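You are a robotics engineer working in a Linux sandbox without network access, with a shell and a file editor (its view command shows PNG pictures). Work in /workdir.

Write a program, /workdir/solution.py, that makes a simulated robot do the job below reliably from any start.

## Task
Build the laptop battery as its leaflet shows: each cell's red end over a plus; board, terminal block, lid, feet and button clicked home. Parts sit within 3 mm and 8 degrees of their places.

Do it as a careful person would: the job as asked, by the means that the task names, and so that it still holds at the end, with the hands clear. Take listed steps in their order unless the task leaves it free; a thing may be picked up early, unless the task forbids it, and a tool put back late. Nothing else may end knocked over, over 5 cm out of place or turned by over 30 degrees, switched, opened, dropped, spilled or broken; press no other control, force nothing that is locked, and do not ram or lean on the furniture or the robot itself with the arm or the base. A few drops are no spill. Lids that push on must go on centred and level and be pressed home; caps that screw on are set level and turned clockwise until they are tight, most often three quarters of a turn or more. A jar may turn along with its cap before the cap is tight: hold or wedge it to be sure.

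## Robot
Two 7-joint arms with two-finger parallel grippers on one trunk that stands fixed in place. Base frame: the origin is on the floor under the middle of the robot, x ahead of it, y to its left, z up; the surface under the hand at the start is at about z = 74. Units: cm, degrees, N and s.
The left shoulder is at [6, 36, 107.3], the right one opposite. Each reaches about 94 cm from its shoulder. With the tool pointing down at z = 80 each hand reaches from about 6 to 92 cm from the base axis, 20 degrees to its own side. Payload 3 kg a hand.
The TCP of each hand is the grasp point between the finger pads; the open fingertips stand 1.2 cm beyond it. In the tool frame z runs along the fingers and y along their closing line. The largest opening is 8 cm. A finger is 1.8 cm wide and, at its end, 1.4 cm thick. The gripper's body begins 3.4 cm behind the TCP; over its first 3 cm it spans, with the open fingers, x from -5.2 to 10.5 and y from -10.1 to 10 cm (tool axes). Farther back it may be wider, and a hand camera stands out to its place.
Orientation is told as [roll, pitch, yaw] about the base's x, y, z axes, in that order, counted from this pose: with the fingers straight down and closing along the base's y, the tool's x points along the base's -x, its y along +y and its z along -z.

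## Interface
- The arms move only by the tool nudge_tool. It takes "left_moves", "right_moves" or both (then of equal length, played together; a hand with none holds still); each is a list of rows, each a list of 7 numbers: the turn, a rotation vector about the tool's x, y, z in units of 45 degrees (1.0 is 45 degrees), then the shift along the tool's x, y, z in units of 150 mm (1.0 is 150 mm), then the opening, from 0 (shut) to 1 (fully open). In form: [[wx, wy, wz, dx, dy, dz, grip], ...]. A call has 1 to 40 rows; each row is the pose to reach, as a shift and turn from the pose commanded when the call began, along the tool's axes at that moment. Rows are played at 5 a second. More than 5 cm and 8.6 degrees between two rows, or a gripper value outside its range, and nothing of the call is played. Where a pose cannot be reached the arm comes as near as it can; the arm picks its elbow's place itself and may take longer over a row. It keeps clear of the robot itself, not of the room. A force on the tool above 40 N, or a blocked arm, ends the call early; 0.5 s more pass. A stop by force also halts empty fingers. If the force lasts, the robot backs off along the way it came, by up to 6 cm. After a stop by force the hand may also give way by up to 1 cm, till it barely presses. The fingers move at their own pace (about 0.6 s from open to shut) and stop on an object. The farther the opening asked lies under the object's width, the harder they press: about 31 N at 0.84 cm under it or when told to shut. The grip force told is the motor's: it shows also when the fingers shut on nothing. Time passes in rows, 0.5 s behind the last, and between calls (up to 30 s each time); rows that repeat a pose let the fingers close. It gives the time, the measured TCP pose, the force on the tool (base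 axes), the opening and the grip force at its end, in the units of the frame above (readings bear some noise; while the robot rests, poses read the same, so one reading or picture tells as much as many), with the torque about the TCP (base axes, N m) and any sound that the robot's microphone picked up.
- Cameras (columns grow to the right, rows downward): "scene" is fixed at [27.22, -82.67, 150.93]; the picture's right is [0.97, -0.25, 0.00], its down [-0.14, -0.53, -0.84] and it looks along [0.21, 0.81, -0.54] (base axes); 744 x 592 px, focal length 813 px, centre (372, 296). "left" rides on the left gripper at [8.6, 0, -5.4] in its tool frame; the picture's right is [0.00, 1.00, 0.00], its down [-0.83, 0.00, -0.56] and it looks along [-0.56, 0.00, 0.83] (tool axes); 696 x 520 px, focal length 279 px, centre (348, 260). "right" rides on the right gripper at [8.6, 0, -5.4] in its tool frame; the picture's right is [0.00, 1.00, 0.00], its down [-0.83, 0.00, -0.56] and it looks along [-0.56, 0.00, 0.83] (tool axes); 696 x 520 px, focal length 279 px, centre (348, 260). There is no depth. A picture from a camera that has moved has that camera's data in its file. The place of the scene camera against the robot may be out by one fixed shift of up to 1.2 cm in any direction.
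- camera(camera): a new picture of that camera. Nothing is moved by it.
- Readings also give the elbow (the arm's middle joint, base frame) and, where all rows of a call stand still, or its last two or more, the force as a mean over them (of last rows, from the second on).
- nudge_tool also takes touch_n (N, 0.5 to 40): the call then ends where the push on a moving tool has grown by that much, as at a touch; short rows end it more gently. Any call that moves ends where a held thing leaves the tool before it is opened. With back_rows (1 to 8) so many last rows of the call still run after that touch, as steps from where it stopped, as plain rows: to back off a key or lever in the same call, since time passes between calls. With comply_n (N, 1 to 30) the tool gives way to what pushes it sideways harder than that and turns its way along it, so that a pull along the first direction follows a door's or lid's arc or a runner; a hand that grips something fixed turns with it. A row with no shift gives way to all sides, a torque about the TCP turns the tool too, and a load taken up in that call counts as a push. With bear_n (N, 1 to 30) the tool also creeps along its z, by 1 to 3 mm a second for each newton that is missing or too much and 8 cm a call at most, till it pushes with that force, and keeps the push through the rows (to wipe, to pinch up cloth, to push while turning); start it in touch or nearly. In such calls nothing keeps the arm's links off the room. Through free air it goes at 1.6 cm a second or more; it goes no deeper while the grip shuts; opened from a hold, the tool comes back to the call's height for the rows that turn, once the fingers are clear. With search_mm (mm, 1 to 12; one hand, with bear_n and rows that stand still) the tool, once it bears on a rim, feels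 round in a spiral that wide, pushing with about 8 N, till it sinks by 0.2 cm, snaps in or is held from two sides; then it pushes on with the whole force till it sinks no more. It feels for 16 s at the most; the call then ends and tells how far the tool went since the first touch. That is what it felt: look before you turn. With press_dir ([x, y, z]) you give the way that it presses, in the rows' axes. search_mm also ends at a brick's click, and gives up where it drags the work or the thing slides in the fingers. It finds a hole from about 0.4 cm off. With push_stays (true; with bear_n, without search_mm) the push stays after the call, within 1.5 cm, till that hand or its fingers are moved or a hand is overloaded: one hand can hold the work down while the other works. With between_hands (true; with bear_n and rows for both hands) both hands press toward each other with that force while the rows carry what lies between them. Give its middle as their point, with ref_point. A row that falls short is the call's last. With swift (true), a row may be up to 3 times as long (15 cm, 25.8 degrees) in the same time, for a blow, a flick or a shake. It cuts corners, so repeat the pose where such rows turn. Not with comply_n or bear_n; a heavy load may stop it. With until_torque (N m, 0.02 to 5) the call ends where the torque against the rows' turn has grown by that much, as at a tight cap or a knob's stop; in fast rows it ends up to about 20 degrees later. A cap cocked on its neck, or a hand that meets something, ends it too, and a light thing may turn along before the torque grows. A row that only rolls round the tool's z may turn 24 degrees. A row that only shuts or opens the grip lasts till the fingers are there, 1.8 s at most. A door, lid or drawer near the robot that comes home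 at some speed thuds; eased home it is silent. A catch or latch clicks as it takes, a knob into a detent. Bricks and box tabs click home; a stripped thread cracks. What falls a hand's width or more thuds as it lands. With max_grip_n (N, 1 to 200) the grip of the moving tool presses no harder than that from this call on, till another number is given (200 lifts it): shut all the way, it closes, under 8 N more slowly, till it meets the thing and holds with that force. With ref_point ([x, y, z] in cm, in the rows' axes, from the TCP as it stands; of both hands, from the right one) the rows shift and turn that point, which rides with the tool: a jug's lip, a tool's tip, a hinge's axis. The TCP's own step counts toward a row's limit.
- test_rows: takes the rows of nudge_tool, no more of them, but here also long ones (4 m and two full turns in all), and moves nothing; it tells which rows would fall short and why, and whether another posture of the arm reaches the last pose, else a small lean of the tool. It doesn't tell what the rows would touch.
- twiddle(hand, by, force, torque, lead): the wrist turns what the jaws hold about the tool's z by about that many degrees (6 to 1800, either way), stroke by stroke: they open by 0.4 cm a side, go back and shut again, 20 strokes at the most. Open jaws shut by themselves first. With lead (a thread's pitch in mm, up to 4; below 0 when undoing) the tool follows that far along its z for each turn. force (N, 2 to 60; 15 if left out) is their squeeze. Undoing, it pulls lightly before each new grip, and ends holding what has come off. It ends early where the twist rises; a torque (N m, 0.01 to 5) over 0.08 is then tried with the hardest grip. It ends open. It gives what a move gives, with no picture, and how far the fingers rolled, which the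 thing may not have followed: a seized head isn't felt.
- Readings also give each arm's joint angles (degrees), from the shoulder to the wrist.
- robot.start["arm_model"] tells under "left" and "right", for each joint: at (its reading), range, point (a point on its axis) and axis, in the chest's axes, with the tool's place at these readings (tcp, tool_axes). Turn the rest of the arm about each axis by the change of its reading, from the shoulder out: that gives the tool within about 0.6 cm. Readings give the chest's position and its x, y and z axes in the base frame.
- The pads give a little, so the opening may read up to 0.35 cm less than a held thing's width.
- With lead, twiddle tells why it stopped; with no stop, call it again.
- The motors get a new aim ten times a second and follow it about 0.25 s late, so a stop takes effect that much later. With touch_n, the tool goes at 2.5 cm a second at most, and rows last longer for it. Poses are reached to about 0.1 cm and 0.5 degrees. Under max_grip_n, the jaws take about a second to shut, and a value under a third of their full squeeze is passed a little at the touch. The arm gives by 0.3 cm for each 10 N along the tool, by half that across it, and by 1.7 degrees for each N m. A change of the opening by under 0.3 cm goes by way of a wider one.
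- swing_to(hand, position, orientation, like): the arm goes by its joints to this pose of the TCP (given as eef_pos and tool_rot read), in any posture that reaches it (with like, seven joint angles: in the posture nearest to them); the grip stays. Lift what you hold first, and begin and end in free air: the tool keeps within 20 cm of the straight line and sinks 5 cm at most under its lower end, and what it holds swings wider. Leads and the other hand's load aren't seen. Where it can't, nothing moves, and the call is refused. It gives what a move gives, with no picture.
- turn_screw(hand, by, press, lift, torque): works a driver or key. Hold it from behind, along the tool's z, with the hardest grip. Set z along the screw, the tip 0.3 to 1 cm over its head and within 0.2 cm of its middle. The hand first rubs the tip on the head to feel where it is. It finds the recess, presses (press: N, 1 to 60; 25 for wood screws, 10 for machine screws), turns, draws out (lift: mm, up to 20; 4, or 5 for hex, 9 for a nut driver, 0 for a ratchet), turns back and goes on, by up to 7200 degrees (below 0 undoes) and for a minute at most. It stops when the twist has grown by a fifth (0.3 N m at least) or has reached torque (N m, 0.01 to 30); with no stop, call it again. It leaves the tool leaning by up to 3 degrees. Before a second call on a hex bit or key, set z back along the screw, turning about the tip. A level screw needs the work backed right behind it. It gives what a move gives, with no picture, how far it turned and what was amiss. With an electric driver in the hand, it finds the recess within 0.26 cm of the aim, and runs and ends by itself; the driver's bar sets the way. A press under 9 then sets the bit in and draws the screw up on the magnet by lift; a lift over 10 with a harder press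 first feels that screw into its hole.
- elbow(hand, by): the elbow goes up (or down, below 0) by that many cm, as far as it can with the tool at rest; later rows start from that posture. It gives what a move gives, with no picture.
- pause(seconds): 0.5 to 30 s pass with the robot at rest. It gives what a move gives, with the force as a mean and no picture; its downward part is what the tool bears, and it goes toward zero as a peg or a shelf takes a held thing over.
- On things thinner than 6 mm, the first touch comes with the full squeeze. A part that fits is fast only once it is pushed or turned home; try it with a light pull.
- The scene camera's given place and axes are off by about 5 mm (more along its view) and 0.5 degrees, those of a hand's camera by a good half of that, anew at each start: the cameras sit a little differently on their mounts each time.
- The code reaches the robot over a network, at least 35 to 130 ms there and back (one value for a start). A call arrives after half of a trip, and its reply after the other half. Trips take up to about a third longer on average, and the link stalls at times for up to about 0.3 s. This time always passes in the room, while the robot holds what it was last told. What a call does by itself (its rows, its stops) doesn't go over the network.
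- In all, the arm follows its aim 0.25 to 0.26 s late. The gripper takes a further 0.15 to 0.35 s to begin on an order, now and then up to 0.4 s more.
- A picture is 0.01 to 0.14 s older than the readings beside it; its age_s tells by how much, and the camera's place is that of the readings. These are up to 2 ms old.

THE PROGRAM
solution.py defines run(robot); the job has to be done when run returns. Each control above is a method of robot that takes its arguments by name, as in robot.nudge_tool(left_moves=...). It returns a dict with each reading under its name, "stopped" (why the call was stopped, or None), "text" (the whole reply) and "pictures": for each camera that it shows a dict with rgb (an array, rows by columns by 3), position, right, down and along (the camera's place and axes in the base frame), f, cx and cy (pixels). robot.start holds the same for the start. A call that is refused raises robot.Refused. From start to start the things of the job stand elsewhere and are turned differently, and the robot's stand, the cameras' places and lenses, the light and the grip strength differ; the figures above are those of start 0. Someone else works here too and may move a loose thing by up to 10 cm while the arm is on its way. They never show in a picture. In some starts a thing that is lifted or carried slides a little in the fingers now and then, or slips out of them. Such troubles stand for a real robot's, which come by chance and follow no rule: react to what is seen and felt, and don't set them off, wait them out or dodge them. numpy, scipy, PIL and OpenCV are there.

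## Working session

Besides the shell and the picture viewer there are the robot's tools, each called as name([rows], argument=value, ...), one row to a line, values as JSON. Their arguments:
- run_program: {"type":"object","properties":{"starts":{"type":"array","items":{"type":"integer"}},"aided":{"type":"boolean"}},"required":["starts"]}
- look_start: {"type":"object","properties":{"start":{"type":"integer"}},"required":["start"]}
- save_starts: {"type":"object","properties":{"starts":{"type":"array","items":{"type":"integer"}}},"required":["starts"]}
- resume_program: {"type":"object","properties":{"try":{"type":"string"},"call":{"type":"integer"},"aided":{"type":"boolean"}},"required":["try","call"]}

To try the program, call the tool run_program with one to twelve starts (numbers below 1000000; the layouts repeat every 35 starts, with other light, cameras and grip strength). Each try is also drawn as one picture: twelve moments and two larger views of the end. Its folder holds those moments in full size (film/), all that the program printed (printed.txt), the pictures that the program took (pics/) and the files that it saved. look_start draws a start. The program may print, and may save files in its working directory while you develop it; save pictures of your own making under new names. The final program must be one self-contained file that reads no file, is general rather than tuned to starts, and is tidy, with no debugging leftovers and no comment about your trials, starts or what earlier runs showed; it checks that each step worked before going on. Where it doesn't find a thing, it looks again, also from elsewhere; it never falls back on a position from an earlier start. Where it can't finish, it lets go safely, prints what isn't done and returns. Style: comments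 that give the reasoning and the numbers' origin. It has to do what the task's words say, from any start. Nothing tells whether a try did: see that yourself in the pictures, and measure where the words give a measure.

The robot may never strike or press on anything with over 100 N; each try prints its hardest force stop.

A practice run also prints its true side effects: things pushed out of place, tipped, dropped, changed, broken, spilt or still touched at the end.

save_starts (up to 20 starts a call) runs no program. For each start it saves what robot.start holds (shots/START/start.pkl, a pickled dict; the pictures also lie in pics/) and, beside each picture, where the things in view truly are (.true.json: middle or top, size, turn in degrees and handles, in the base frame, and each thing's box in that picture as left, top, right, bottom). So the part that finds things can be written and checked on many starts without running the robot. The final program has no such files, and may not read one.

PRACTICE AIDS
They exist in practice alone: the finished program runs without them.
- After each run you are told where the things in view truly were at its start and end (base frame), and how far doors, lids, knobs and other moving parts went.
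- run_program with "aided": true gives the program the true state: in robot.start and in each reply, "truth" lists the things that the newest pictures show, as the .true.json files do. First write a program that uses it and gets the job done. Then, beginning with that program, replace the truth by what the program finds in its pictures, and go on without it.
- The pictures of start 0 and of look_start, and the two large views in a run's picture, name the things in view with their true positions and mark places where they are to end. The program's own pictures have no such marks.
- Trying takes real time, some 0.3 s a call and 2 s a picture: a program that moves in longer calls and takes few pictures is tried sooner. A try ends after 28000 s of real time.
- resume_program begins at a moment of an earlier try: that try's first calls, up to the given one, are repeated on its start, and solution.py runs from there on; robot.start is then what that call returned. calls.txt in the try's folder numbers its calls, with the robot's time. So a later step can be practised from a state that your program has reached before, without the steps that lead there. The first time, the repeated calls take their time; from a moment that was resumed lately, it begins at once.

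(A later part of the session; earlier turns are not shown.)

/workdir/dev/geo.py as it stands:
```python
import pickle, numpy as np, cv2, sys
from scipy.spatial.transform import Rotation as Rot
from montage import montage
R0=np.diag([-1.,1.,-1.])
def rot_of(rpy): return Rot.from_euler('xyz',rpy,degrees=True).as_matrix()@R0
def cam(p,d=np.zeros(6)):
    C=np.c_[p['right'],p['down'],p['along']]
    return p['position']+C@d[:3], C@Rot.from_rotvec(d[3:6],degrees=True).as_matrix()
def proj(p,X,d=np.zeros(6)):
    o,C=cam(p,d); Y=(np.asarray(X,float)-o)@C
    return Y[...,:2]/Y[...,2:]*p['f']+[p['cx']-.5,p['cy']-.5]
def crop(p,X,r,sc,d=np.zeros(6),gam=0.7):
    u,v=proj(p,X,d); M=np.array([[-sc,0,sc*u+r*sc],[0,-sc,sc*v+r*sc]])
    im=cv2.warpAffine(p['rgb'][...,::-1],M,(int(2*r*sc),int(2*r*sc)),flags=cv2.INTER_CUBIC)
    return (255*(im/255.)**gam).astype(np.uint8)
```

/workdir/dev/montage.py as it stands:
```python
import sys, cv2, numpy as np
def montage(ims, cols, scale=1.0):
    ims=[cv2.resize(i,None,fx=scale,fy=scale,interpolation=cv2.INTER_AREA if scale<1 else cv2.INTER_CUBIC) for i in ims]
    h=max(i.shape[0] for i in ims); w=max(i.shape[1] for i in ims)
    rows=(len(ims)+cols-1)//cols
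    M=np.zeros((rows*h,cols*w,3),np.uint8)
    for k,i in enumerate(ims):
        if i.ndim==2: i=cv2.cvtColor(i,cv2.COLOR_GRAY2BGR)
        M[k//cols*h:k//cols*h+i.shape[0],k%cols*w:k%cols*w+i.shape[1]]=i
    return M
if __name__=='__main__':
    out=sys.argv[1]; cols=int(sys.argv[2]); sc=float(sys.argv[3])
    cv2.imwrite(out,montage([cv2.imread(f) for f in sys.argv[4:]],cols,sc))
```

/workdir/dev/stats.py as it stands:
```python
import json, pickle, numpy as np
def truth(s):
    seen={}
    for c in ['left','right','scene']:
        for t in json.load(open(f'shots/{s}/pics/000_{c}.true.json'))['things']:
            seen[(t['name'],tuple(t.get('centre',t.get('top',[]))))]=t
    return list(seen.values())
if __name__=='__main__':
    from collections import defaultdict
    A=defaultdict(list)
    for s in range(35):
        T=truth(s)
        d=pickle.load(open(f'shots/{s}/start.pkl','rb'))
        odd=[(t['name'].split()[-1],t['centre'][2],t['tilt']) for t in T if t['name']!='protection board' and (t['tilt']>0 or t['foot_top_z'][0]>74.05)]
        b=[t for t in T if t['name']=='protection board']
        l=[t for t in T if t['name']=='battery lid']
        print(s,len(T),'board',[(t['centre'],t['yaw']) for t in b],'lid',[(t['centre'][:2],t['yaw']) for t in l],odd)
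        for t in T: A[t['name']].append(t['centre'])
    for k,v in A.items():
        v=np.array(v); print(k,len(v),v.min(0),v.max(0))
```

View /workdir/out/a.png

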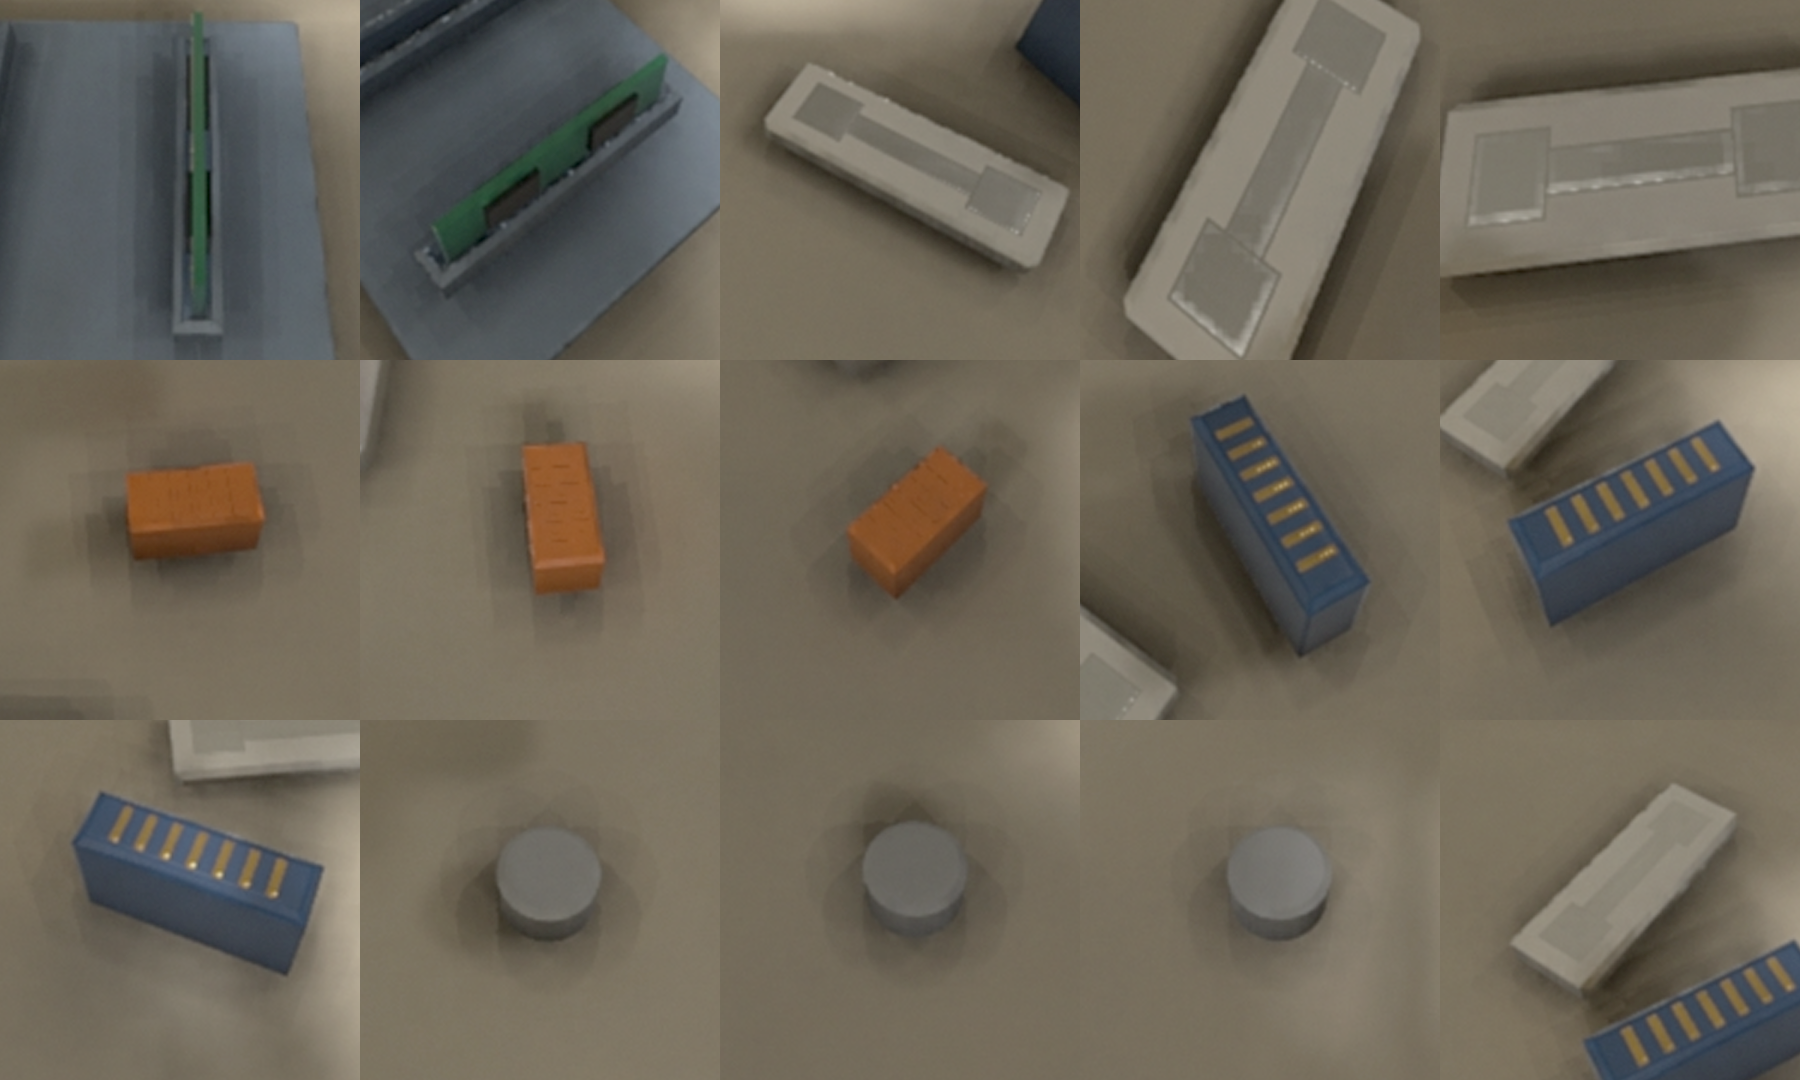

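```bash
cd /workdir && cat >> dev/geo.py <<'E'
def ortho(p,c,yaw,w,h,res,d=np.zeros(6),axes=None):
    a=np.radians(yaw); ex=np.array([np.cos(a),np.sin(a),0]); ey=np.array([-np.sin(a),np.cos(a),0])
    if axes is not None: ex,ey=axes
    xs=np.arange(-w/2,w/2+1e-6,res); ys=np.arange(h/2,-h/2-1e-6,-res)
    X=np.array(c)+xs[None,:,None]*ex+ys[:,None,None]*ey
    uv=proj(p,X,d).astype(np.float32)
    return cv2.remap(p['rgb'],uv[...,0],uv[...,1],cv2.INTER_CUBIC),X
E
cat > /tmp/cal.py <<'E'
import sys; sys.path.insert(0,'dev')
from geo import *
from scipy.optimize import least_squares
S=pickle.load(open('runs/005_start0/shots.pkl','rb'))
def plus(q):
    x,y,z,yaw,a,b=q; t=np.radians(yaw); ex=np.array([np.cos(t),np.sin(t),0]); ey=np.array([-np.sin(t),np.cos(t),0])
    return np.array([[x,y,z]+i*a*ex+j*b*ey for i in(-1,0,1) for j in(-1,1)])
q=np.array([63.7,19.8,74.8,-90,7.2,1.6]); d=np.zeros(6)
for it in range(4):
    obs=[]
    for k,p in enumerate(S[:18]):
        for j,X in enumerate(plus(q)):
            uv=proj(p,X,d)
            if not(20<uv[0]<676 and 20<uv[1]<340): continue
            im,G=ortho(p,X,q[3],2.4 if it==0 else 1.7,2.4 if it==0 else 1.7,.04,d); im=im.astype(float)
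            r=(im[...,0]-im[...,1])/(im[...,0]+im[...,1]+10)
            m=np.clip((r/np.percentile(r,95)-.3)/.4,0,1)
            area=m.sum()*.04**2
            if r.max()<.25: continue
            if it==3 and k<3: print(k,j,round(area,3))
            if it>0 and not .55<area<.8: continue
            obs.append((k,j,proj(p,(G*m[...,None]).sum((0,1))/m.sum(),d)))
    def res(x): 
        P=plus(x[:6]); return np.concatenate([proj(S[k],P[j],x[6:])-uv for k,j,uv in obs])
    s=least_squares(res,np.r_[q,d],loss='soft_l1',f_scale=.3); q,d=s.x[:6],s.x[6:]
    print(len(obs),q.round(3),d.round(3),np.median(abs(s.fun)))
e=s.fun.reshape(-1,2)
for k in range(18):
    print(k,[tuple(np.round(e[i],1).tolist()) for i,o in enumerate(obs) if o[0]==k])
np.save('out/d0.npy',d)
E
python3 /tmp/cal.py
```

```text
76 [ 63.777  20.433  75.121 -90.065   7.193   1.7  ] [ 0.143 -0.355  0.141 -0.276  0.112  0.225] 0.34766331089647906
60 [ 63.756  20.479  75.142 -90.035   7.199   1.7  ] [ 0.21  -0.384  0.191 -0.22  -0.08   0.169] 0.1582606680398726
62 [ 63.756  20.48   75.139 -90.033   7.2     1.7  ] [ 0.208 -0.389  0.19  -0.238 -0.067  0.168] 0.15096325537113842
0 0 0.761
0 1 0.808
0 2 0.758
0 3 0.823
0 4 0.742
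0 5 0.78
1 0 0.738
1 1 0.754
1 2 0.742
1 3 0.744
1 4 0.733
1 5 0.734
2 0 0.805
2 1 0.844
2 2 0.73
2 3 0.769
2 4 0.701
2 5 0.719
62 [ 63.756  20.48   75.139 -90.033   7.2     1.7  ] [ 0.208 -0.389  0.19  -0.238 -0.068  0.168] 0.15361515341908216
0 [(0.3, 0.0), (0.1, 0.1), (0.0, 0.4), (-0.0, 0.3)]
1 [(0.2, -0.0), (0.2, -0.3), (0.3, -0.3), (0.3, -0.2), (0.2, -0.1), (0.1, -0.1)]
2 [(0.1, 0.0), (0.0, 0.1), (-0.1, 0.3), (-0.1, 0.3)]
3 [(-0.4, -0.3), (-0.4, -0.2)]
4 [(0.2, -0.0), (0.2, -0.2), (0.2, -0.1), (0.1, -0.0)]
5 [(0.1, -0.9), (0.2, -0.9), (-0.1, -0.7), (-0.0, -0.5), (-0.4, -0.5), (-0.4, -0.4)]
6 [(0.1, -0.1), (0.2, 0.1), (0.1, 0.1)]
7 [(-0.0, 0.6), (-0.2, 0.7), (0.0, 0.4), (-0.3, 0.4)]
8 [(0.2, 0.3), (0.2, 0.2), (0.3, 0.2), (0.2, 0.3)]
9 [(0.1, -0.3), (-0.0, -0.2)]
10 [(-0.2, -0.1), (-0.1, 0.0)]
11 [(-0.2, 0.0), (0.0, 0.0), (-0.0, -0.1), (-0.1, -0.0), (-0.1, -0.2)]
12 [(0.1, 0.1), (-0.1, 0.0), (0.0, 0.0), (0.1, 0.1)]
13 [(-0.1, 0.1), (-0.0, 0.1)]
14 [(-0.2, -0.2), (-0.1, -0.0)]
15 [(-0.1, 0.5), (-0.4, 0.6)]
16 [(0.1, -0.3), (0.0, -0.1), (-0.4, -0.2), (-0.3, 0.0)]
17 [(0.5, 0.1), (0.2, 0.2)]
```

```bash
cd /workdir && cat >> dev/geo.py <<'E'
def grid(im,w,h,res,x0=0,y0=0,step=1):
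    im=np.ascontiguousarray(im)
    for x in np.arange(np.ceil(x0-w/2),x0+w/2,step):
        u=int(round((x-x0+w/2)/res)); cv2.line(im,(u,0),(u,8),(0,255,255),1); cv2.putText(im,'%g'%x,(u-6,20),0,.35,(0,255,255),1)
    for y in np.arange(np.ceil(y0-h/2),y0+h/2,step):
        v=int(round((h/2-y+y0)/res)); cv2.line(im,(0,v),(8,v),(0,255,255),1); cv2.putText(im,'%g'%y,(10,v+4),0,.35,(0,255,255),1)
    return im
def bright(im,pc=90):
    im=im.astype(float); return (np.clip(im/np.percentile(im,pc),0,1)**.8*255).astype(np.uint8)[...,::-1]
E
cat > /tmp/a.py <<'E'
import sys; sys.path.insert(0,'dev')
from geo import *
import matplotlib; matplotlib.use('Agg')
E
python3 /tmp/a.py
cat > /tmp/a.py <<'E'
import sys; sys.path.insert(0,'dev')
from geo import *
S=pickle.load(open('runs/005_start0/shots.pkl','rb')); d=np.load('out/d0.npy')
c=np.array([63.756,20.48,75.14])
ims=[]
for k in (9,10,12,13,14,11):
    p=S[k]; ims.append(bright(crop(p,c+[0,-10,0],120,2.6,d,1)[...,::-1],80))
cv2.imwrite('out/a.png',montage(ims,3))
E
python3 /tmp/a.py
```

```text
Traceback (most recent call last):
  File "/tmp/a.py", line 3, in <module>
    import matplotlib; matplotlib.use('Agg')
    ^^^^^^^^^^^^^^^^^
ModuleNotFoundError: No module named 'matplotlib'
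```

View /workdir/out/a.png

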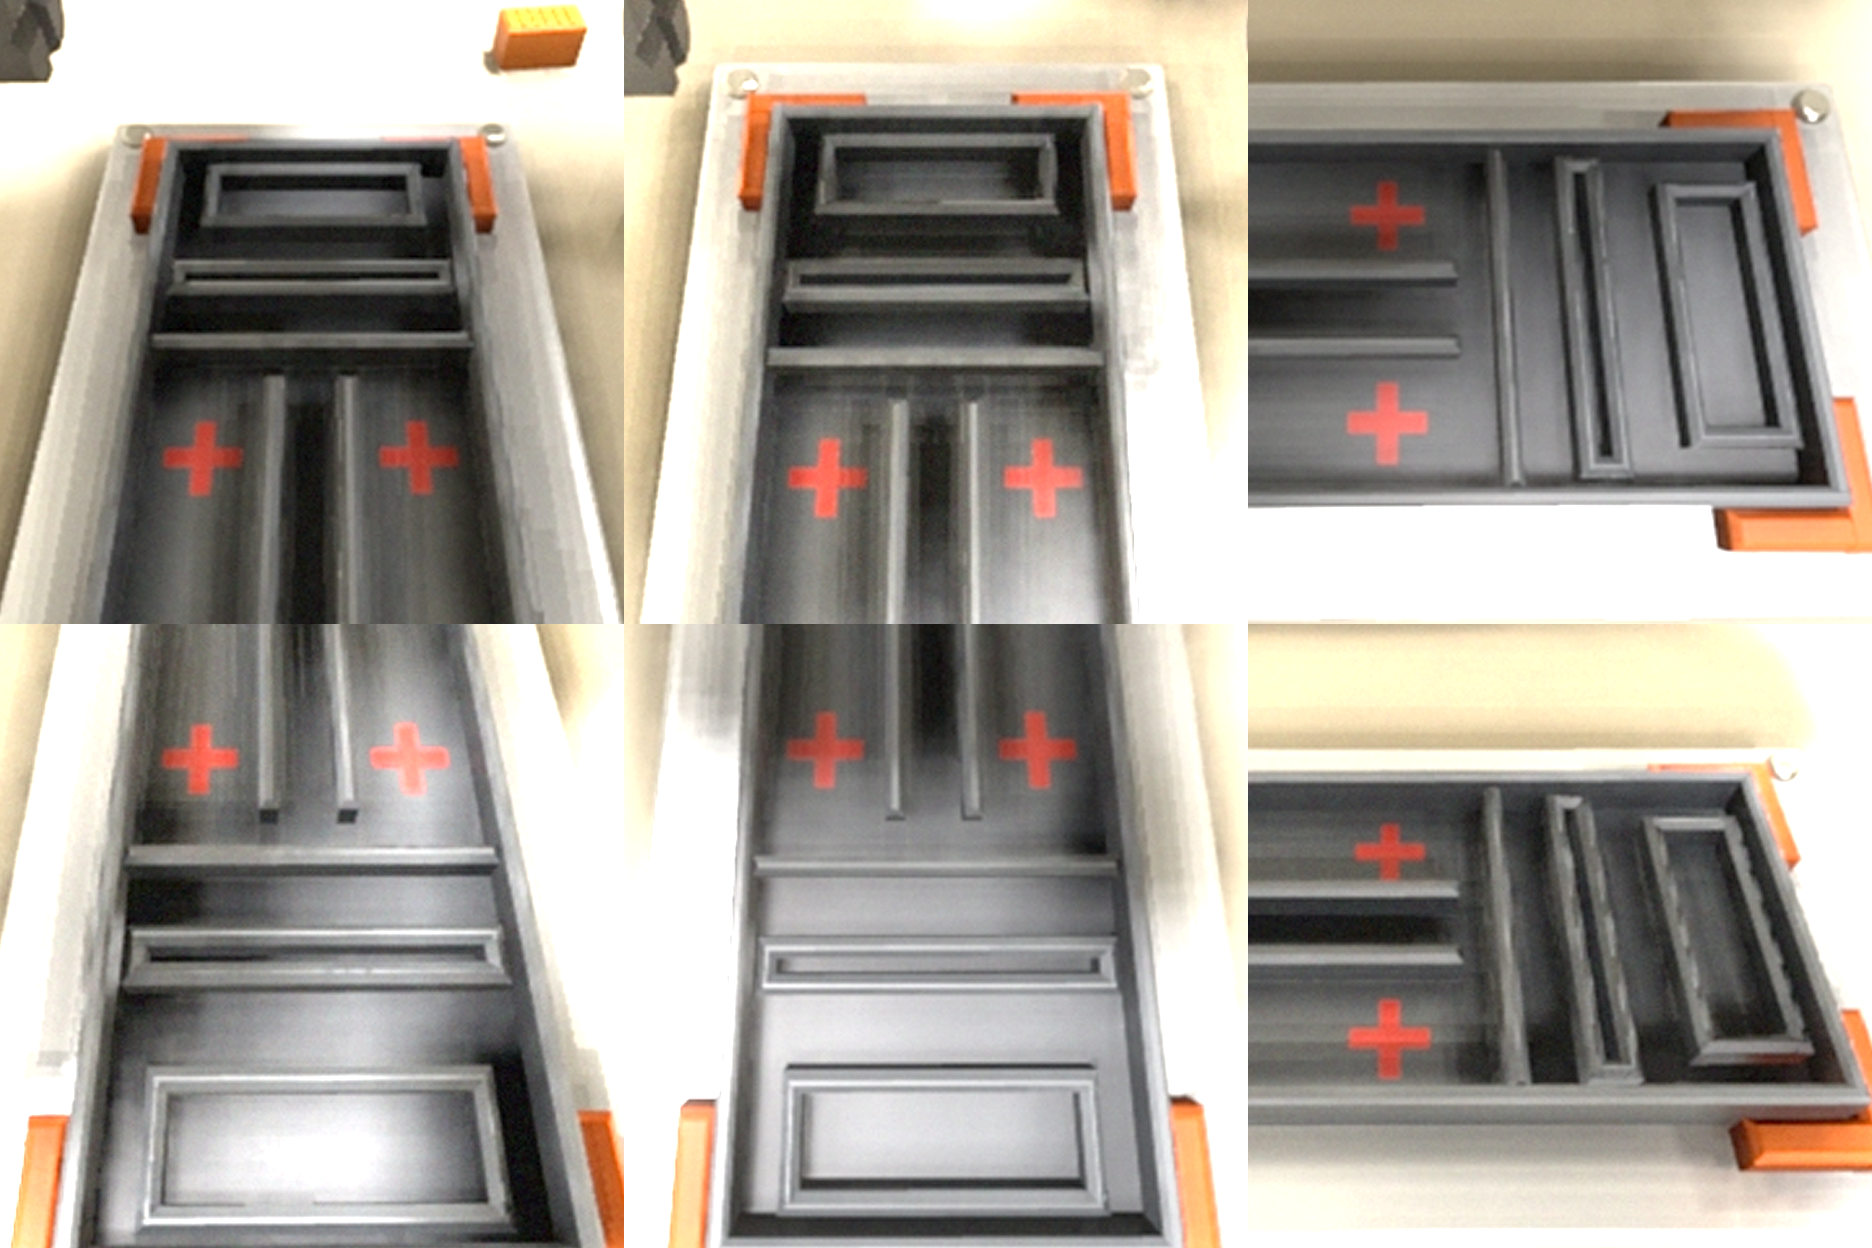

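```bash
cd /workdir && cat > /tmp/a.py <<'E'
import sys; sys.path.insert(0,'dev')
from geo import *
S=pickle.load(open('runs/005_start0/shots.pkl','rb')); d=np.load('out/d0.npy')
names={t['name']:t for p in S for t in p['reply']['truth']+p['reading']['truth']}
for n in names:
    if n.split()[-1] not in('cell','plate','board','block','lid','foot','button'): print(names[n])
c=np.array([63.756,20.48,0])
def T(u,v,z): return c+[v,-u,z]
def hp(im):
    g=np.log(im.astype(np.float32).mean(2)+5); g=cv2.GaussianBlur(g,(0,0),1)-cv2.GaussianBlur(g,(0,0),8); return g/g.std()
def sweep(name,u,v,w,h,ks):
    out=[]
    zs=np.arange(74.4,76.8,.05)
    for z in zs:
        I=[hp(ortho(S[k],T(u,v,z),-90,w,h,.025,d)[0]) for k in ks]
        out.append(np.mean(I,0).var())
    print(name,zs[np.argmax(out)].round(2),np.max(out).round(2))
ks=[9,10,11,12,13,14]
sweep('rib',7.5,0,2.2,1.8,ks); sweep('cross',9.0,0,.7,4,ks); sweep('slot',10.3,0,1.2,5,ks); sweep('socket',12.1,0,1.8,4.4,ks); sweep('wall',8,2.8,3,.6,ks); sweep('wall',8,-2.8,3,.6,ks)
ims=[]
for k,u in ((10,10.3),(14,10.3),(16,-10.3),(1,-2.9)):
    ims.append(grid(bright(ortho(S[k],T(u,0,75.6),-90,9,7,.0125,d)[0],75),9,7,.0125,u,0,.5))
cv2.imwrite('out/a.png',montage(ims,2))
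E
python3 /tmp/a.py
```

```text
rib 75.75 0.75
cross 75.75 0.64
slot 75.75 0.63
socket 75.5 0.52
wall 75.9 0.93
wall 76.1 0.74
```

View /workdir/out/a.png

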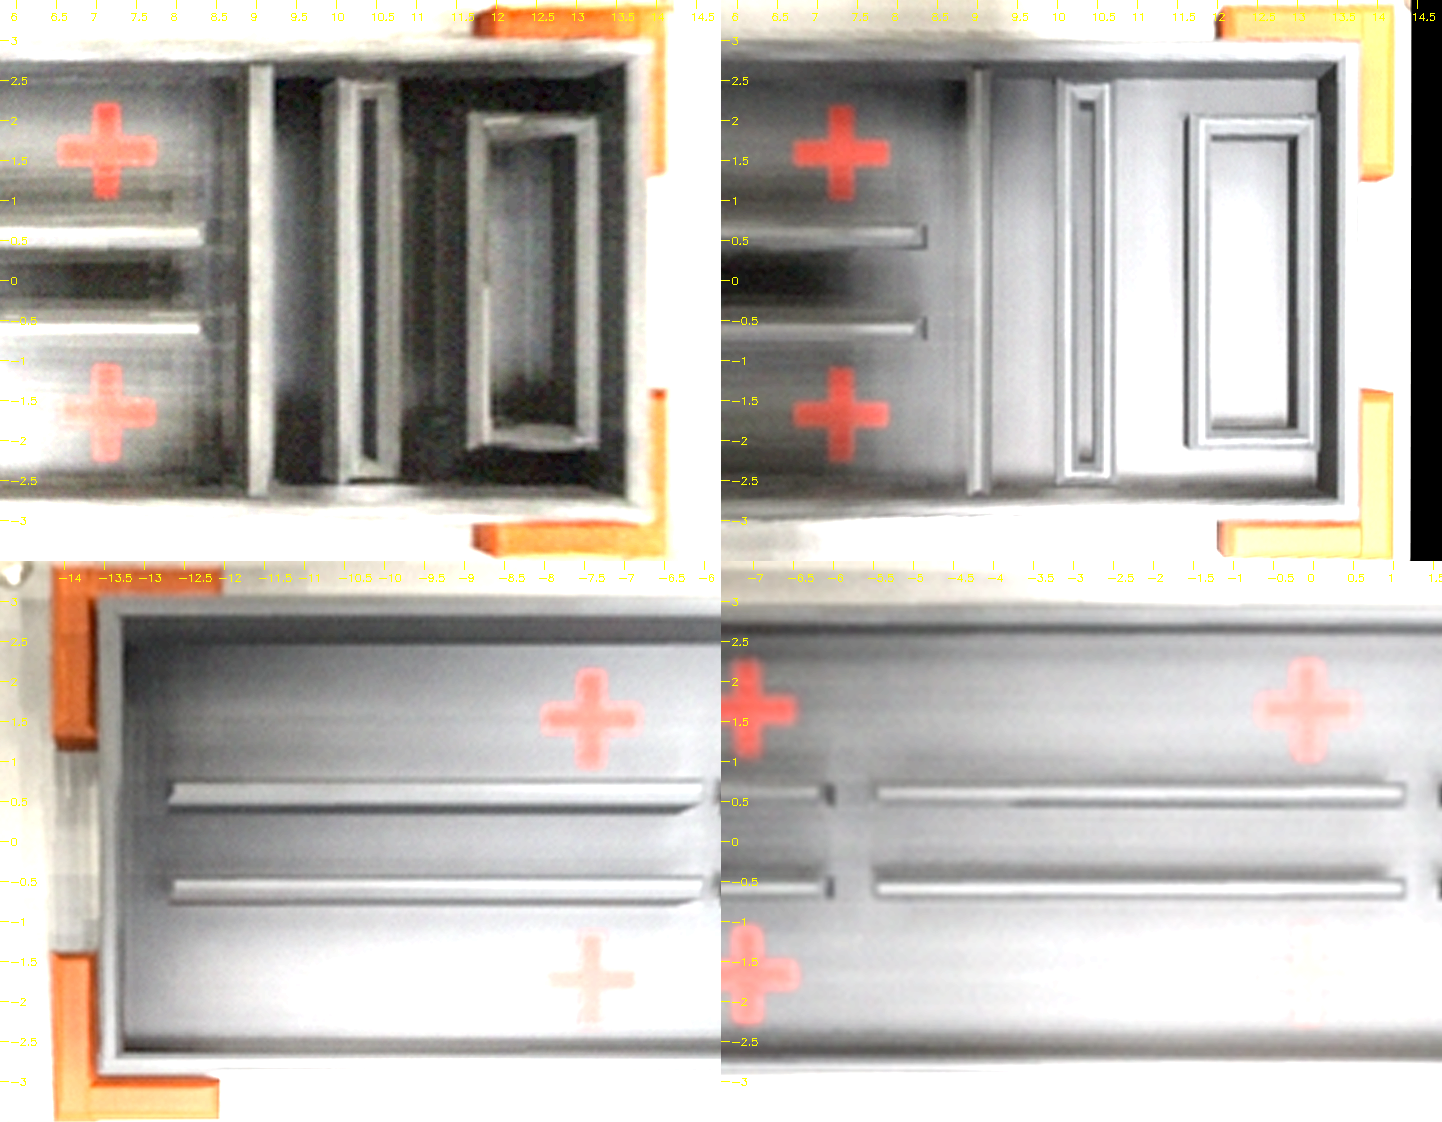

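```bash
cd /workdir && cat > /tmp/a.py <<'E'
import sys; sys.path.insert(0,'dev')
from geo import *
S=pickle.load(open('runs/005_start0/shots.pkl','rb')); d=np.load('out/d0.npy')
c=np.array([76.7,17.4,0]); a=np.radians(-89)
def T(u,v,z): return c+[u*np.cos(a)-v*np.sin(a),u*np.sin(a)+v*np.cos(a),z]
ims=[]
for k,u in ((18,-8),(25,8),(20,-8),(24,8),(21,-8),(22,8)):
    im=ortho(S[k],T(u,0,75.8),-89,14,7,.016,d)[0]
    im=(np.clip(im/150,0,1)**.6*255).astype(np.uint8)[...,::-1]
    ims.append(grid(im,14,7,.016,u,0,1))
cv2.imwrite('out/a.png',montage(ims,2))
E
python3 /tmp/a.py
```

```text
(no output)
```

View /workdir/out/a.png

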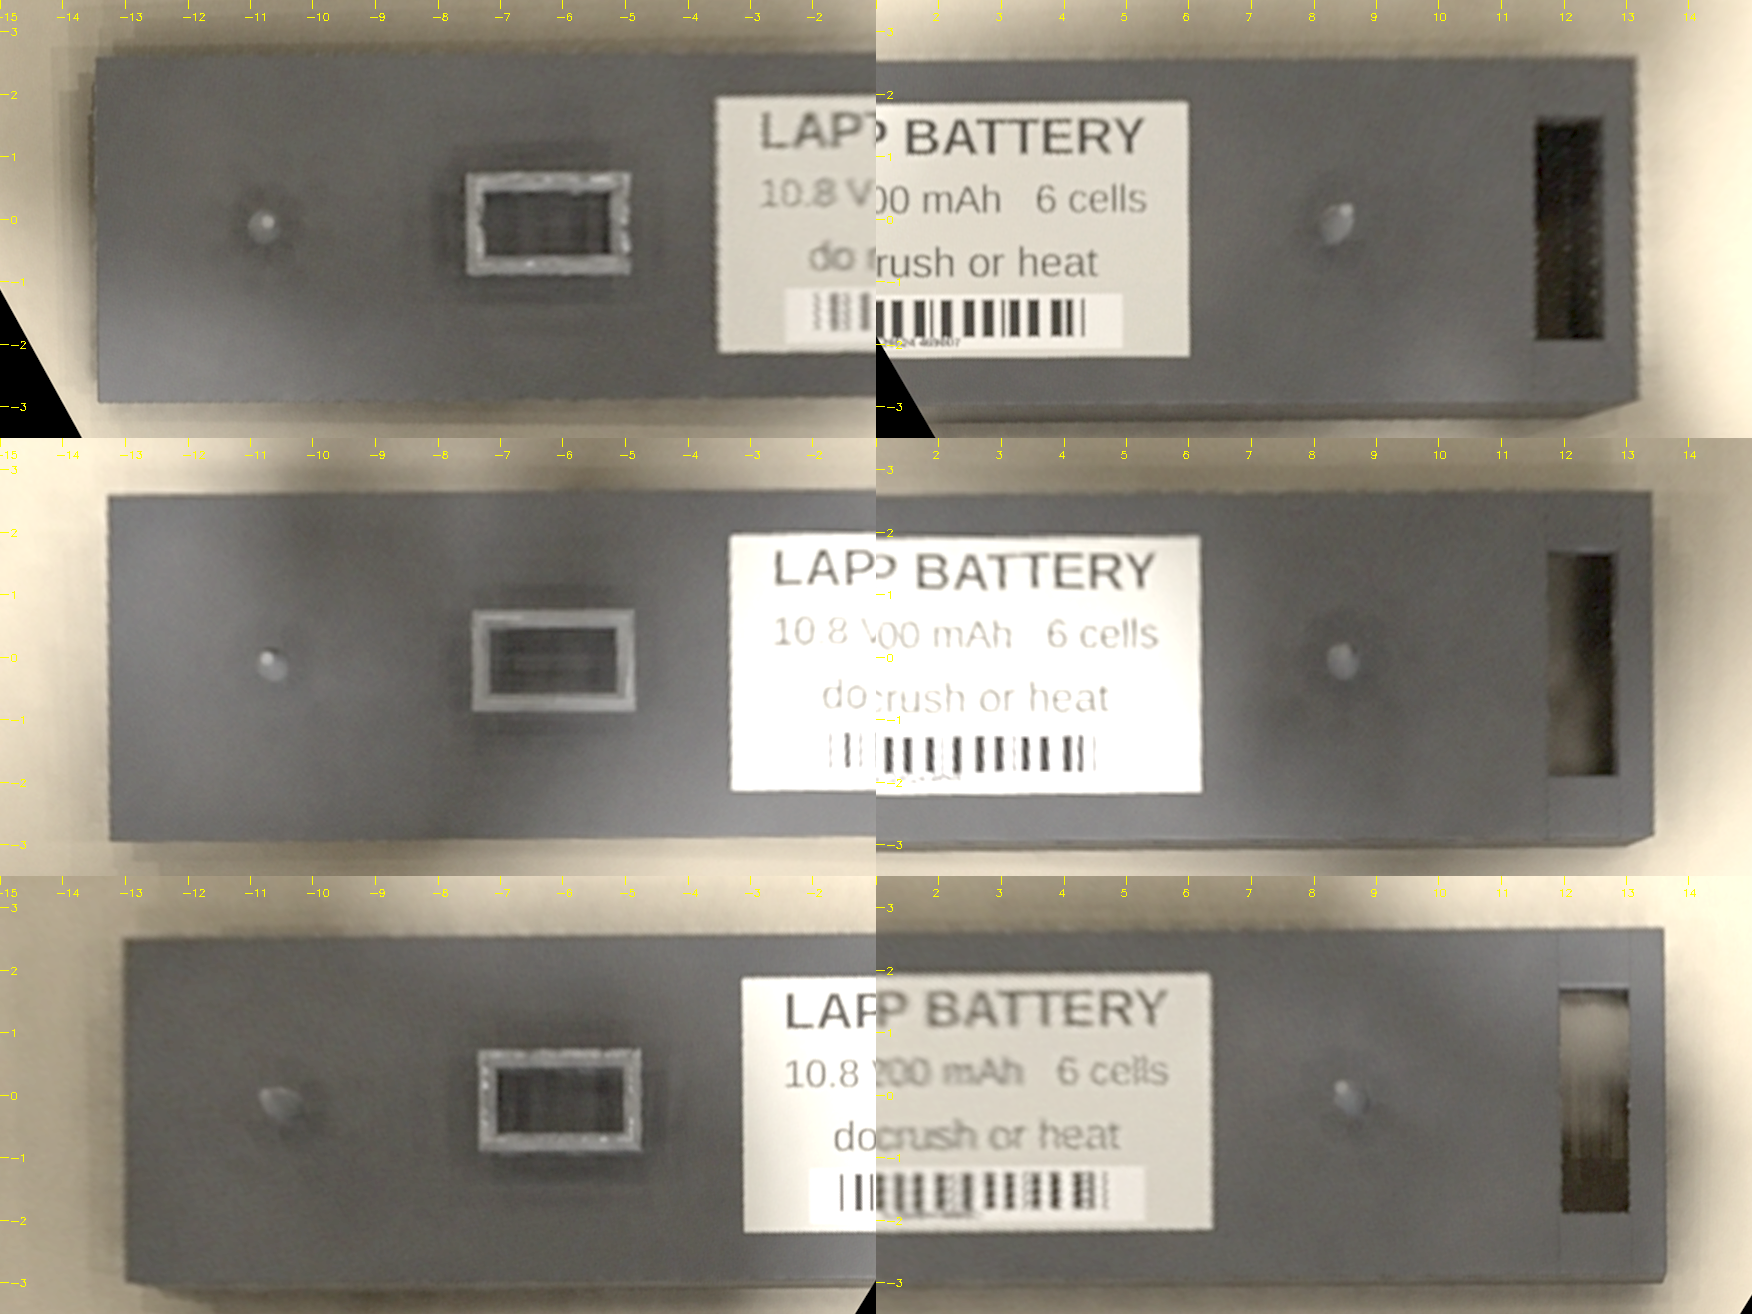

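```bash
cd /workdir && cat > /tmp/a.py <<'E'
import sys; sys.path.insert(0,'dev')
from geo import *
from scipy.optimize import least_squares
from scipy.ndimage import map_coordinates, gaussian_filter1d
S=pickle.load(open('runs/005_start0/shots.pkl','rb')); d=np.load('out/d0.npy')
def W(q,P):
    a=np.radians(q[3]); R=Rot.from_euler('z',a).as_matrix(); return np.array(P)@R.T+q[:3]
def rect(u0,u1,v0,v1,z,n=12):
    t=np.linspace(.1,.9,n); P=[];D=[]
    for v in(v0,v1): P+=[(u0+(u1-u0)*s,v,z) for s in t]; D+=[(1,0,0)]*n
    for u in(u0,u1): P+=[(u,v0+(v1-v0)*s,z) for s in t]; D+=[(0,1,0)]*n
    return np.array(P),np.array(D,float)
def model(x):
    L,Wd,l0,l1,lw,w0,w1,ww,s0,s1,sw,sz=x[4:]
    R=[rect(-L,L,-Wd,Wd,0,30),rect(l0,l1,-lw,lw,0,30),rect(w0,w1,-ww,ww,0),rect(s0,s1,-sw,sw,sz)]
    P=np.vstack([r[0] for r in R]);D=np.vstack([r[1] for r in R])
    return W(x,P),W(x,P+.05*D),P
x=np.array([76.7,17.4,75.3,-89,13.6,2.9,-3.2,6.2,2.15,12,13.1,1.85,-7.4,-4.8,.85,.35])
for it in range(6):
    obs=[]; X,X2,P=model(x)
    for k in range(18,26):
        p=S[k]; uv=proj(p,X,d); t=proj(p,X2,d)-uv; t/=np.linalg.norm(t,axis=1)[:,None]; n=np.c_[-t[:,1],t[:,0]]
        o=Rot.from_euler('z',-x[3],degrees=True).apply(p['position']-x[:3])
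        ok=(uv[:,0]>15)&(uv[:,0]<680)&(uv[:,1]>15)&(uv[:,1]<335)
        ok[:60]&=np.sign(P[:60,1])*o[1]<2.9; ok[60:120]&=np.sign(P[60:120,0])*o[0]<13.6
        s=np.arange(-5,5.01,.1) if it<3 else np.arange(-2.5,2.51,.1)
        Q=uv[:,None]+s[None,:,None]*n[:,None]
        pr=map_coordinates(p['rgb'].mean(2),[Q[...,1],Q[...,0]],order=3); g=abs(gaussian_filter1d(pr,5,axis=1,order=1))
        obs.append((k,ok,n,uv+n*s[g.argmax(1)][:,None]))
    def res(x):
        X=model(x)[0]; return np.concatenate([((proj(S[k],X,d)-m)*n).sum(1)[ok] for k,ok,n,m in obs])
    r=least_squares(res,x,loss='cauchy',f_scale=.5); x=r.x
    print(x.round(3),np.median(abs(r.fun)).round(2))
ims=[]
for k,u in ((18,-10.7),(19,-10.7),(20,-10.7),(21,-10.7),(22,8.5),(23,8.5),(24,8.5),(25,8.5)):
    im=ortho(S[k],W(x,[u,0,.05]),x[3],2,2,.00625,d)[0].astype(float)
    im=(np.clip(im/np.median(im)*.35,0,1)*255).astype(np.uint8)[...,::-1]
    im=grid(im,2,2,.00625,u,0,.5); cv2.circle(im,(160,160),56,(0,0,255),1)
    ims.append(im)
cv2.imwrite('out/a.png',montage(ims,4))
E
python3 /tmp/a.py
```

```text
[ 76.734  17.33   75.319 -88.65   13.576   2.881  -3.215   6.024   2.121
  11.829  12.972   1.873  -7.515  -4.883   0.819   0.263] 0.23
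[ 76.734  17.331  75.319 -88.653  13.576   2.88   -3.215   6.024   2.121
  11.828  12.97    1.873  -7.515  -4.884   0.819   0.262] 0.21
[ 76.734  17.331  75.319 -88.652  13.576   2.88   -3.215   6.024   2.121
  11.827  12.97    1.873  -7.514  -4.884   0.819   0.262] 0.2
[ 76.734  17.332  75.319 -88.645  13.577   2.878  -3.214   6.025   2.121
  11.826  12.973   1.874  -7.514  -4.881   0.819   0.264] 0.2
[ 76.734  17.333  75.319 -88.645  13.577   2.878  -3.213   6.025   2.121
  11.827  12.974   1.874  -7.514  -4.881   0.819   0.263] 0.2
[ 76.734  17.333  75.319 -88.645  13.577   2.878  -3.213   6.025   2.121
  11.827  12.974   1.874  -7.515  -4.881   0.819   0.263] 0.2
```

View /workdir/out/a.png

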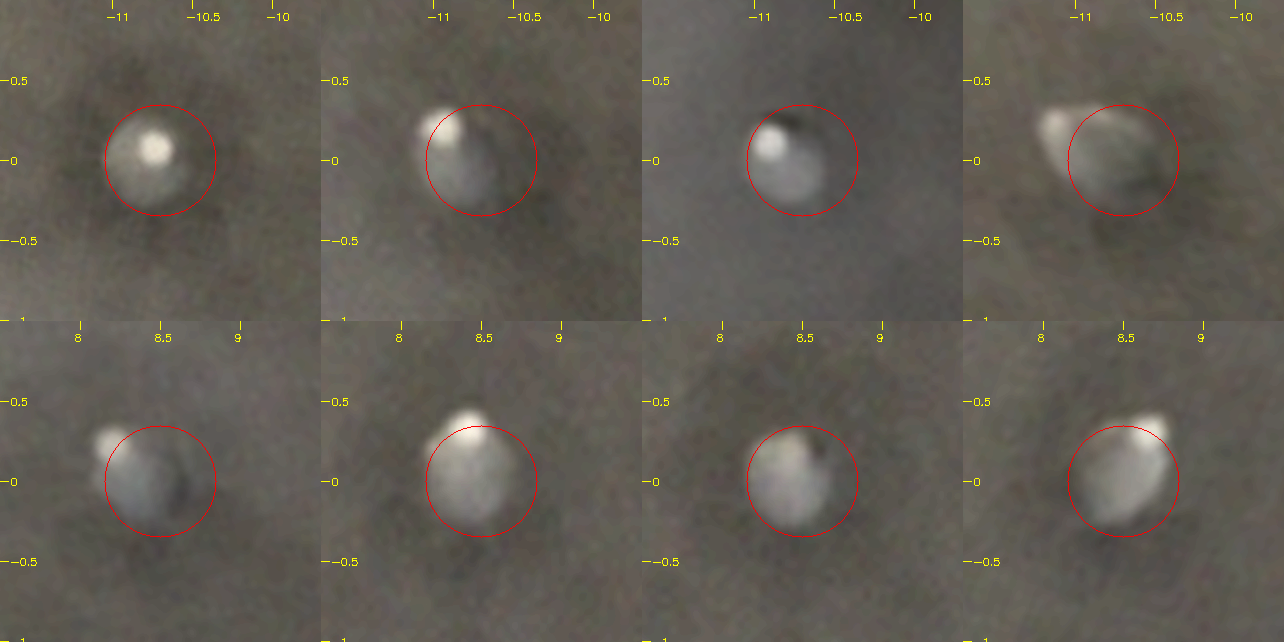

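```bash
cd /workdir && cat > /tmp/a.py <<'E'
import sys; sys.path.insert(0,'dev')
from geo import *
from stats import truth
ims=[]; allp=[]
for s in range(35):
    T=truth(s); d=pickle.load(open(f'shots/{s}/start.pkl','rb'))
    b=[t for t in T if t['name']=='protection board'][0]
    R=Rot.from_euler('z',b['yaw'],degrees=True).as_matrix()
    c=np.array(b['centre'])+R@[-5,12.55,0]; c[2]=74
    far=[]
    for t in T:
        p=np.array(t['centre']); dl=np.hypot(p[0]-6,p[1]-36); dr=np.hypot(p[0]-6,p[1]+36)
        if dl>77 or dl<30: far.append((t['name'].split()[-1],round(dl),round(dr)))
        allp.append((t['name'],R.T@(p-c)))
    print(s,c[:2].round(0),far,round(d['pictures']['left']['f']),d['pictures']['left']['rgb'].shape[:2],d['left_eef_pos'],d['right_eef_pos'], (np.array(d['left_eef_pos'])-d['pictures']['left']['position']).round(1),d['pictures']['left']['along'].round(2))
    if s<12: ims.append(grid(ortho(d['pictures']['left'],c,b['yaw'],100,80,.22)[0][...,::-1],100,80,.22,0,0,10))
for n in sorted(set(a for a,_ in allp)):
    v=np.array([p for a,p in allp if a==n]); print(n,v.min(0).round(1),v.max(0).round(1))
cv2.imwrite('out/a.png',montage(ims,4))
E
python3 /tmp/a.py
```

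```text
0 [64. 21.] [('cell', 80, 119)] 279 (520, 696) [44.73, 37.26, 99.93] [56.52, -2.74, 103.96] [ 8.6  0.1 -5.4] [ 0.56  0.   -0.83]
1 [59. 16.] [('cell', 78, 106)] 279 (520, 696) [42.78, 44.23, 100.41] [40.91, -3.8, 106.17] [ 8.5  0.  -5.5] [ 0.56 -0.   -0.83]
2 [59. 20.] [('button', 80, 74)] 279 (520, 696) [53.97, 42.77, 98.75] [55.76, -10.67, 103.96] [ 8.7 -0.1 -5.5] [ 0.56 -0.   -0.83]
3 [69. 16.] [('cell', 80, 117), ('plate', 89, 80), ('lid', 79, 90)] 279 (520, 696) [57.84, 34.26, 99.19] [57.81, -14.08, 103.68] [ 8.5 -0.  -5.4] [ 0.56  0.   -0.83]
4 [51. 13.] [('cell', 27, 63), ('cell', 23, 78)] 279 (520, 696) [51.31, 43.26, 101.37] [63.9, -11.45, 104.62] [ 8.5  0.  -5.5] [ 0.56 -0.   -0.83]
5 [56. 17.] [('plate', 81, 71)] 279 (520, 696) [33.54, 44.8, 109.14] [64.62, 0.18, 101.03] [ 8.7 -0.1 -5.5] [ 0.56  0.   -0.83]
6 [66. 18.] [('cell', 80, 110), ('foot', 82, 76), ('button', 79, 71)] 279 (520, 696) [47.32, 27.84, 102.21] [48.15, -5.94, 100.89] [ 8.5  0.  -5.5] [ 0.56  0.   -0.83]
7 [65. 14.] [('cell', 78, 109)] 279 (520, 696) [39.6, 37.63, 102.43] [57.89, -3.66, 105.27] [ 8.6 -0.  -5.4] [ 0.56  0.   -0.83]
8 [49. 16.] [('cell', 28, 81), ('plate', 27, 64), ('block', 23, 71)] 279 (520, 696) [40.66, 37.48, 100.29] [68.66, -3.53, 105.01] [ 8.5 -0.  -5.5] [ 0.56  0.   -0.83]
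9 [64. 21.] [('cell', 80, 114)] 279 (520, 696) [39.18, 34.3, 102.42] [58.96, 0.43, 103.05] [ 8.6 -0.1 -5.5] [ 0.56 -0.   -0.83]
10 [71. 19.] [('cell', 87, 121)] 279 (520, 696) [38.46, 43.62, 104.61] [48.36, 3.81, 99.65] [ 8.5 -0.  -5.5] [ 0.56  0.   -0.83]
11 [75. 21.] [('cell', 85, 123), ('lid', 81, 96), ('foot', 81, 80), ('foot', 82, 77)] 279 (520, 696) [45.91, 37.74, 105.78] [47.93, -7.54, 103.69] [ 8.6  0.1 -5.5] [ 0.56  0.   -0.83]
12 [64. 22.] [] 279 (520, 696) [41.58, 33.19, 104.32] [56.1, -10.21, 99.78] [ 8.7  0.  -5.5] [ 0.56  0.   -0.83]
13 [49. 16.] [('cell', 23, 68)] 279 (520, 696) [48.68, 39.64, 104.94] [48.11, -6.3, 98.54] [ 8.6 -0.1 -5.5] [ 0.56  0.   -0.83]
14 [65. 20.] [] 279 (520, 696) [46.87, 45.91, 108.24] [48.31, -4.54, 101.99] [ 8.7  0.  -5.5] [ 0.56 -0.   -0.83]
15 [65. 21.] [] 279 (520, 696) [37.14, 53.74, 109.1] [40.82, 4.28, 109.01] [ 8.6 -0.1 -5.5] [ 0.56  0.   -0.83]
16 [61. 25.] [('foot', 78, 88)] 279 (520, 696) [45.35, 52.28, 98.79] [40.8, 4.4, 107.19] [ 8.8 -0.  -5.5] [ 0.56 -0.   -0.83]
17 [52. 34.] [('block', 25, 71), ('button', 28, 66)] 279 (520, 696) [32.47, 50.38, 108.86] [48.35, 3.89, 103.15] [ 8.7  0.1 -5.5] [ 0.56  0.   -0.83]
18 [54. 21.] [('cell', 28, 69)] 279 (520, 696) [37.3, 46.07, 107.87] [51.92, 1.1, 100.67] [ 8.6 -0.1 -5.5] [ 0.56 -0.   -0.83]
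19 [48. 18.] [('plate', 29, 76), ('plate', 28, 83), ('button', 25, 81)] 279 (520, 696) [42.01, 43.28, 106.23] [56.89, 1.07, 104.07] [ 8.5  0.  -5.4] [ 0.56  0.   -0.83]
20 [59. 13.] [] 279 (520, 696) [40.35, 36.85, 100.33] [65.05, -0.51, 105.35] [ 8.7 -0.1 -5.5] [ 0.56 -0.   -0.83]
21 [74. 16.] [('cell', 83, 114), ('lid', 85, 95), ('button', 80, 72)] 279 (520, 696) [44.49, 32.39, 98.3] [51.85, -1.43, 99.43] [ 8.5 -0.  -5.4] [ 0.56  0.   -0.83]
22 [63. 15.] [('cell', 77, 111), ('cell', 82, 121)] 279 (520, 696) [40.05, 38.37, 100.62] [48.39, -3.43, 103.9] [ 8.8 -0.1 -5.5] [ 0.56 -0.   -0.83]
23 [71. 16.] [('cell', 80, 116), ('cell', 78, 109), ('plate', 80, 75), ('lid', 81, 89)] 279 (520, 696) [51.02, 32.24, 100.07] [50.41, -12.96, 98.48] [ 8.6 -0.1 -5.5] [ 0.56  0.   -0.83]
24 [71. 17.] [('cell', 81, 111), ('lid', 80, 90)] 279 (520, 696) [42.14, 38.75, 100.98] [51.45, -7.99, 100.83] [ 8.5  0.  -5.5] [ 0.56 -0.   -0.83]
25 [64. 13.] [('plate', 78, 69)] 279 (520, 696) [49.62, 40.03, 101.98] [40.92, -3.44, 107.41] [ 8.6  0.1 -5.5] [ 0.56 -0.   -0.83]
26 [59. 16.] [('foot', 81, 72)] 279 (520, 696) [48.61, 45.42, 102.54] [61.53, -10.76, 101.5] [ 8.7 -0.  -5.5] [ 0.56 -0.   -0.83]
27 [71. 14.] [('cell', 79, 106), ('lid', 78, 89), ('foot', 84, 75)] 279 (520, 696) [39.76, 39.4, 99.01] [62.63, -0.88, 98.83] [ 8.6  0.1 -5.4] [ 0.56 -0.   -0.83]
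28 [59. 16.] [('cell', 78, 113)] 279 (520, 696) [37.33, 41.71, 103.17] [48.33, -4.13, 100.27] [ 8.7 -0.1 -5.5] [ 0.56  0.   -0.83]
29 [64. 18.] [('cell', 78, 117)] 279 (520, 696) [42.53, 49.28, 101.44] [59.74, 1.69, 98.52] [ 8.6  0.1 -5.5] [ 0.56  0.   -0.83]
30 [49. 16.] [('cell', 25, 75), ('cell', 27, 84)] 279 (520, 696) [32.59, 35.94, 109.16] [58.85, -2.29, 99.17] [ 8.7  0.1 -5.4] [ 0.56 -0.   -0.83]
31 [71. 26.] [('cell', 79, 115), ('plate', 81, 107)] 279 (520, 696) [38.09, 52.56, 102.71] [48.37, 3.62, 102.13] [ 8.7 -0.1 -5.5] [ 0.56  0.   -0.83]
32 [69. 16.] [('cell', 83, 114), ('block', 84, 83), ('foot', 84, 71), ('button', 78, 73)] 279 (520, 696) [40.16, 39.02, 99.25] [40.94, -3.17, 108.96] [ 8.7  0.1 -5.5] [ 0.56 -0.   -0.83]
33 [62. 20.] [('cell', 79, 114), ('foot', 78, 81)] 279 (520, 696) [36.32, 38.87, 103.76] [59.9, 1.96, 102.3] [ 8.7  0.2 -5.5] [ 0.56 -0.   -0.83]
34 [64. 18.] [('plate', 77, 110)] 279 (520, 696) [46.99, 46.53, 98.22] [54.45, -0.23, 105.6] [ 8.6  0.1 -5.5] [ 0.56 -0.   -0.83]
battery cell [-43.1 -23.    0.9] [13.3 26.8  1.5]
battery foot [-16.8 -22.5   0.5] [30.7 20.7  0.5]
battery lid [-7.5  7.9  0.9] [13.6 17.5  0.9]
contact plate [-41.2 -22.4   0.2] [28.9 18.2  1.5]
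protection board [  5.  -12.6   1.4] [  5.  -12.5   1.4]
release button [-21.8 -21.6   0.6] [26.3 14.3  0.6]
terminal block [-17.5 -22.5   1.2] [34.3 12.7  1.2]
```

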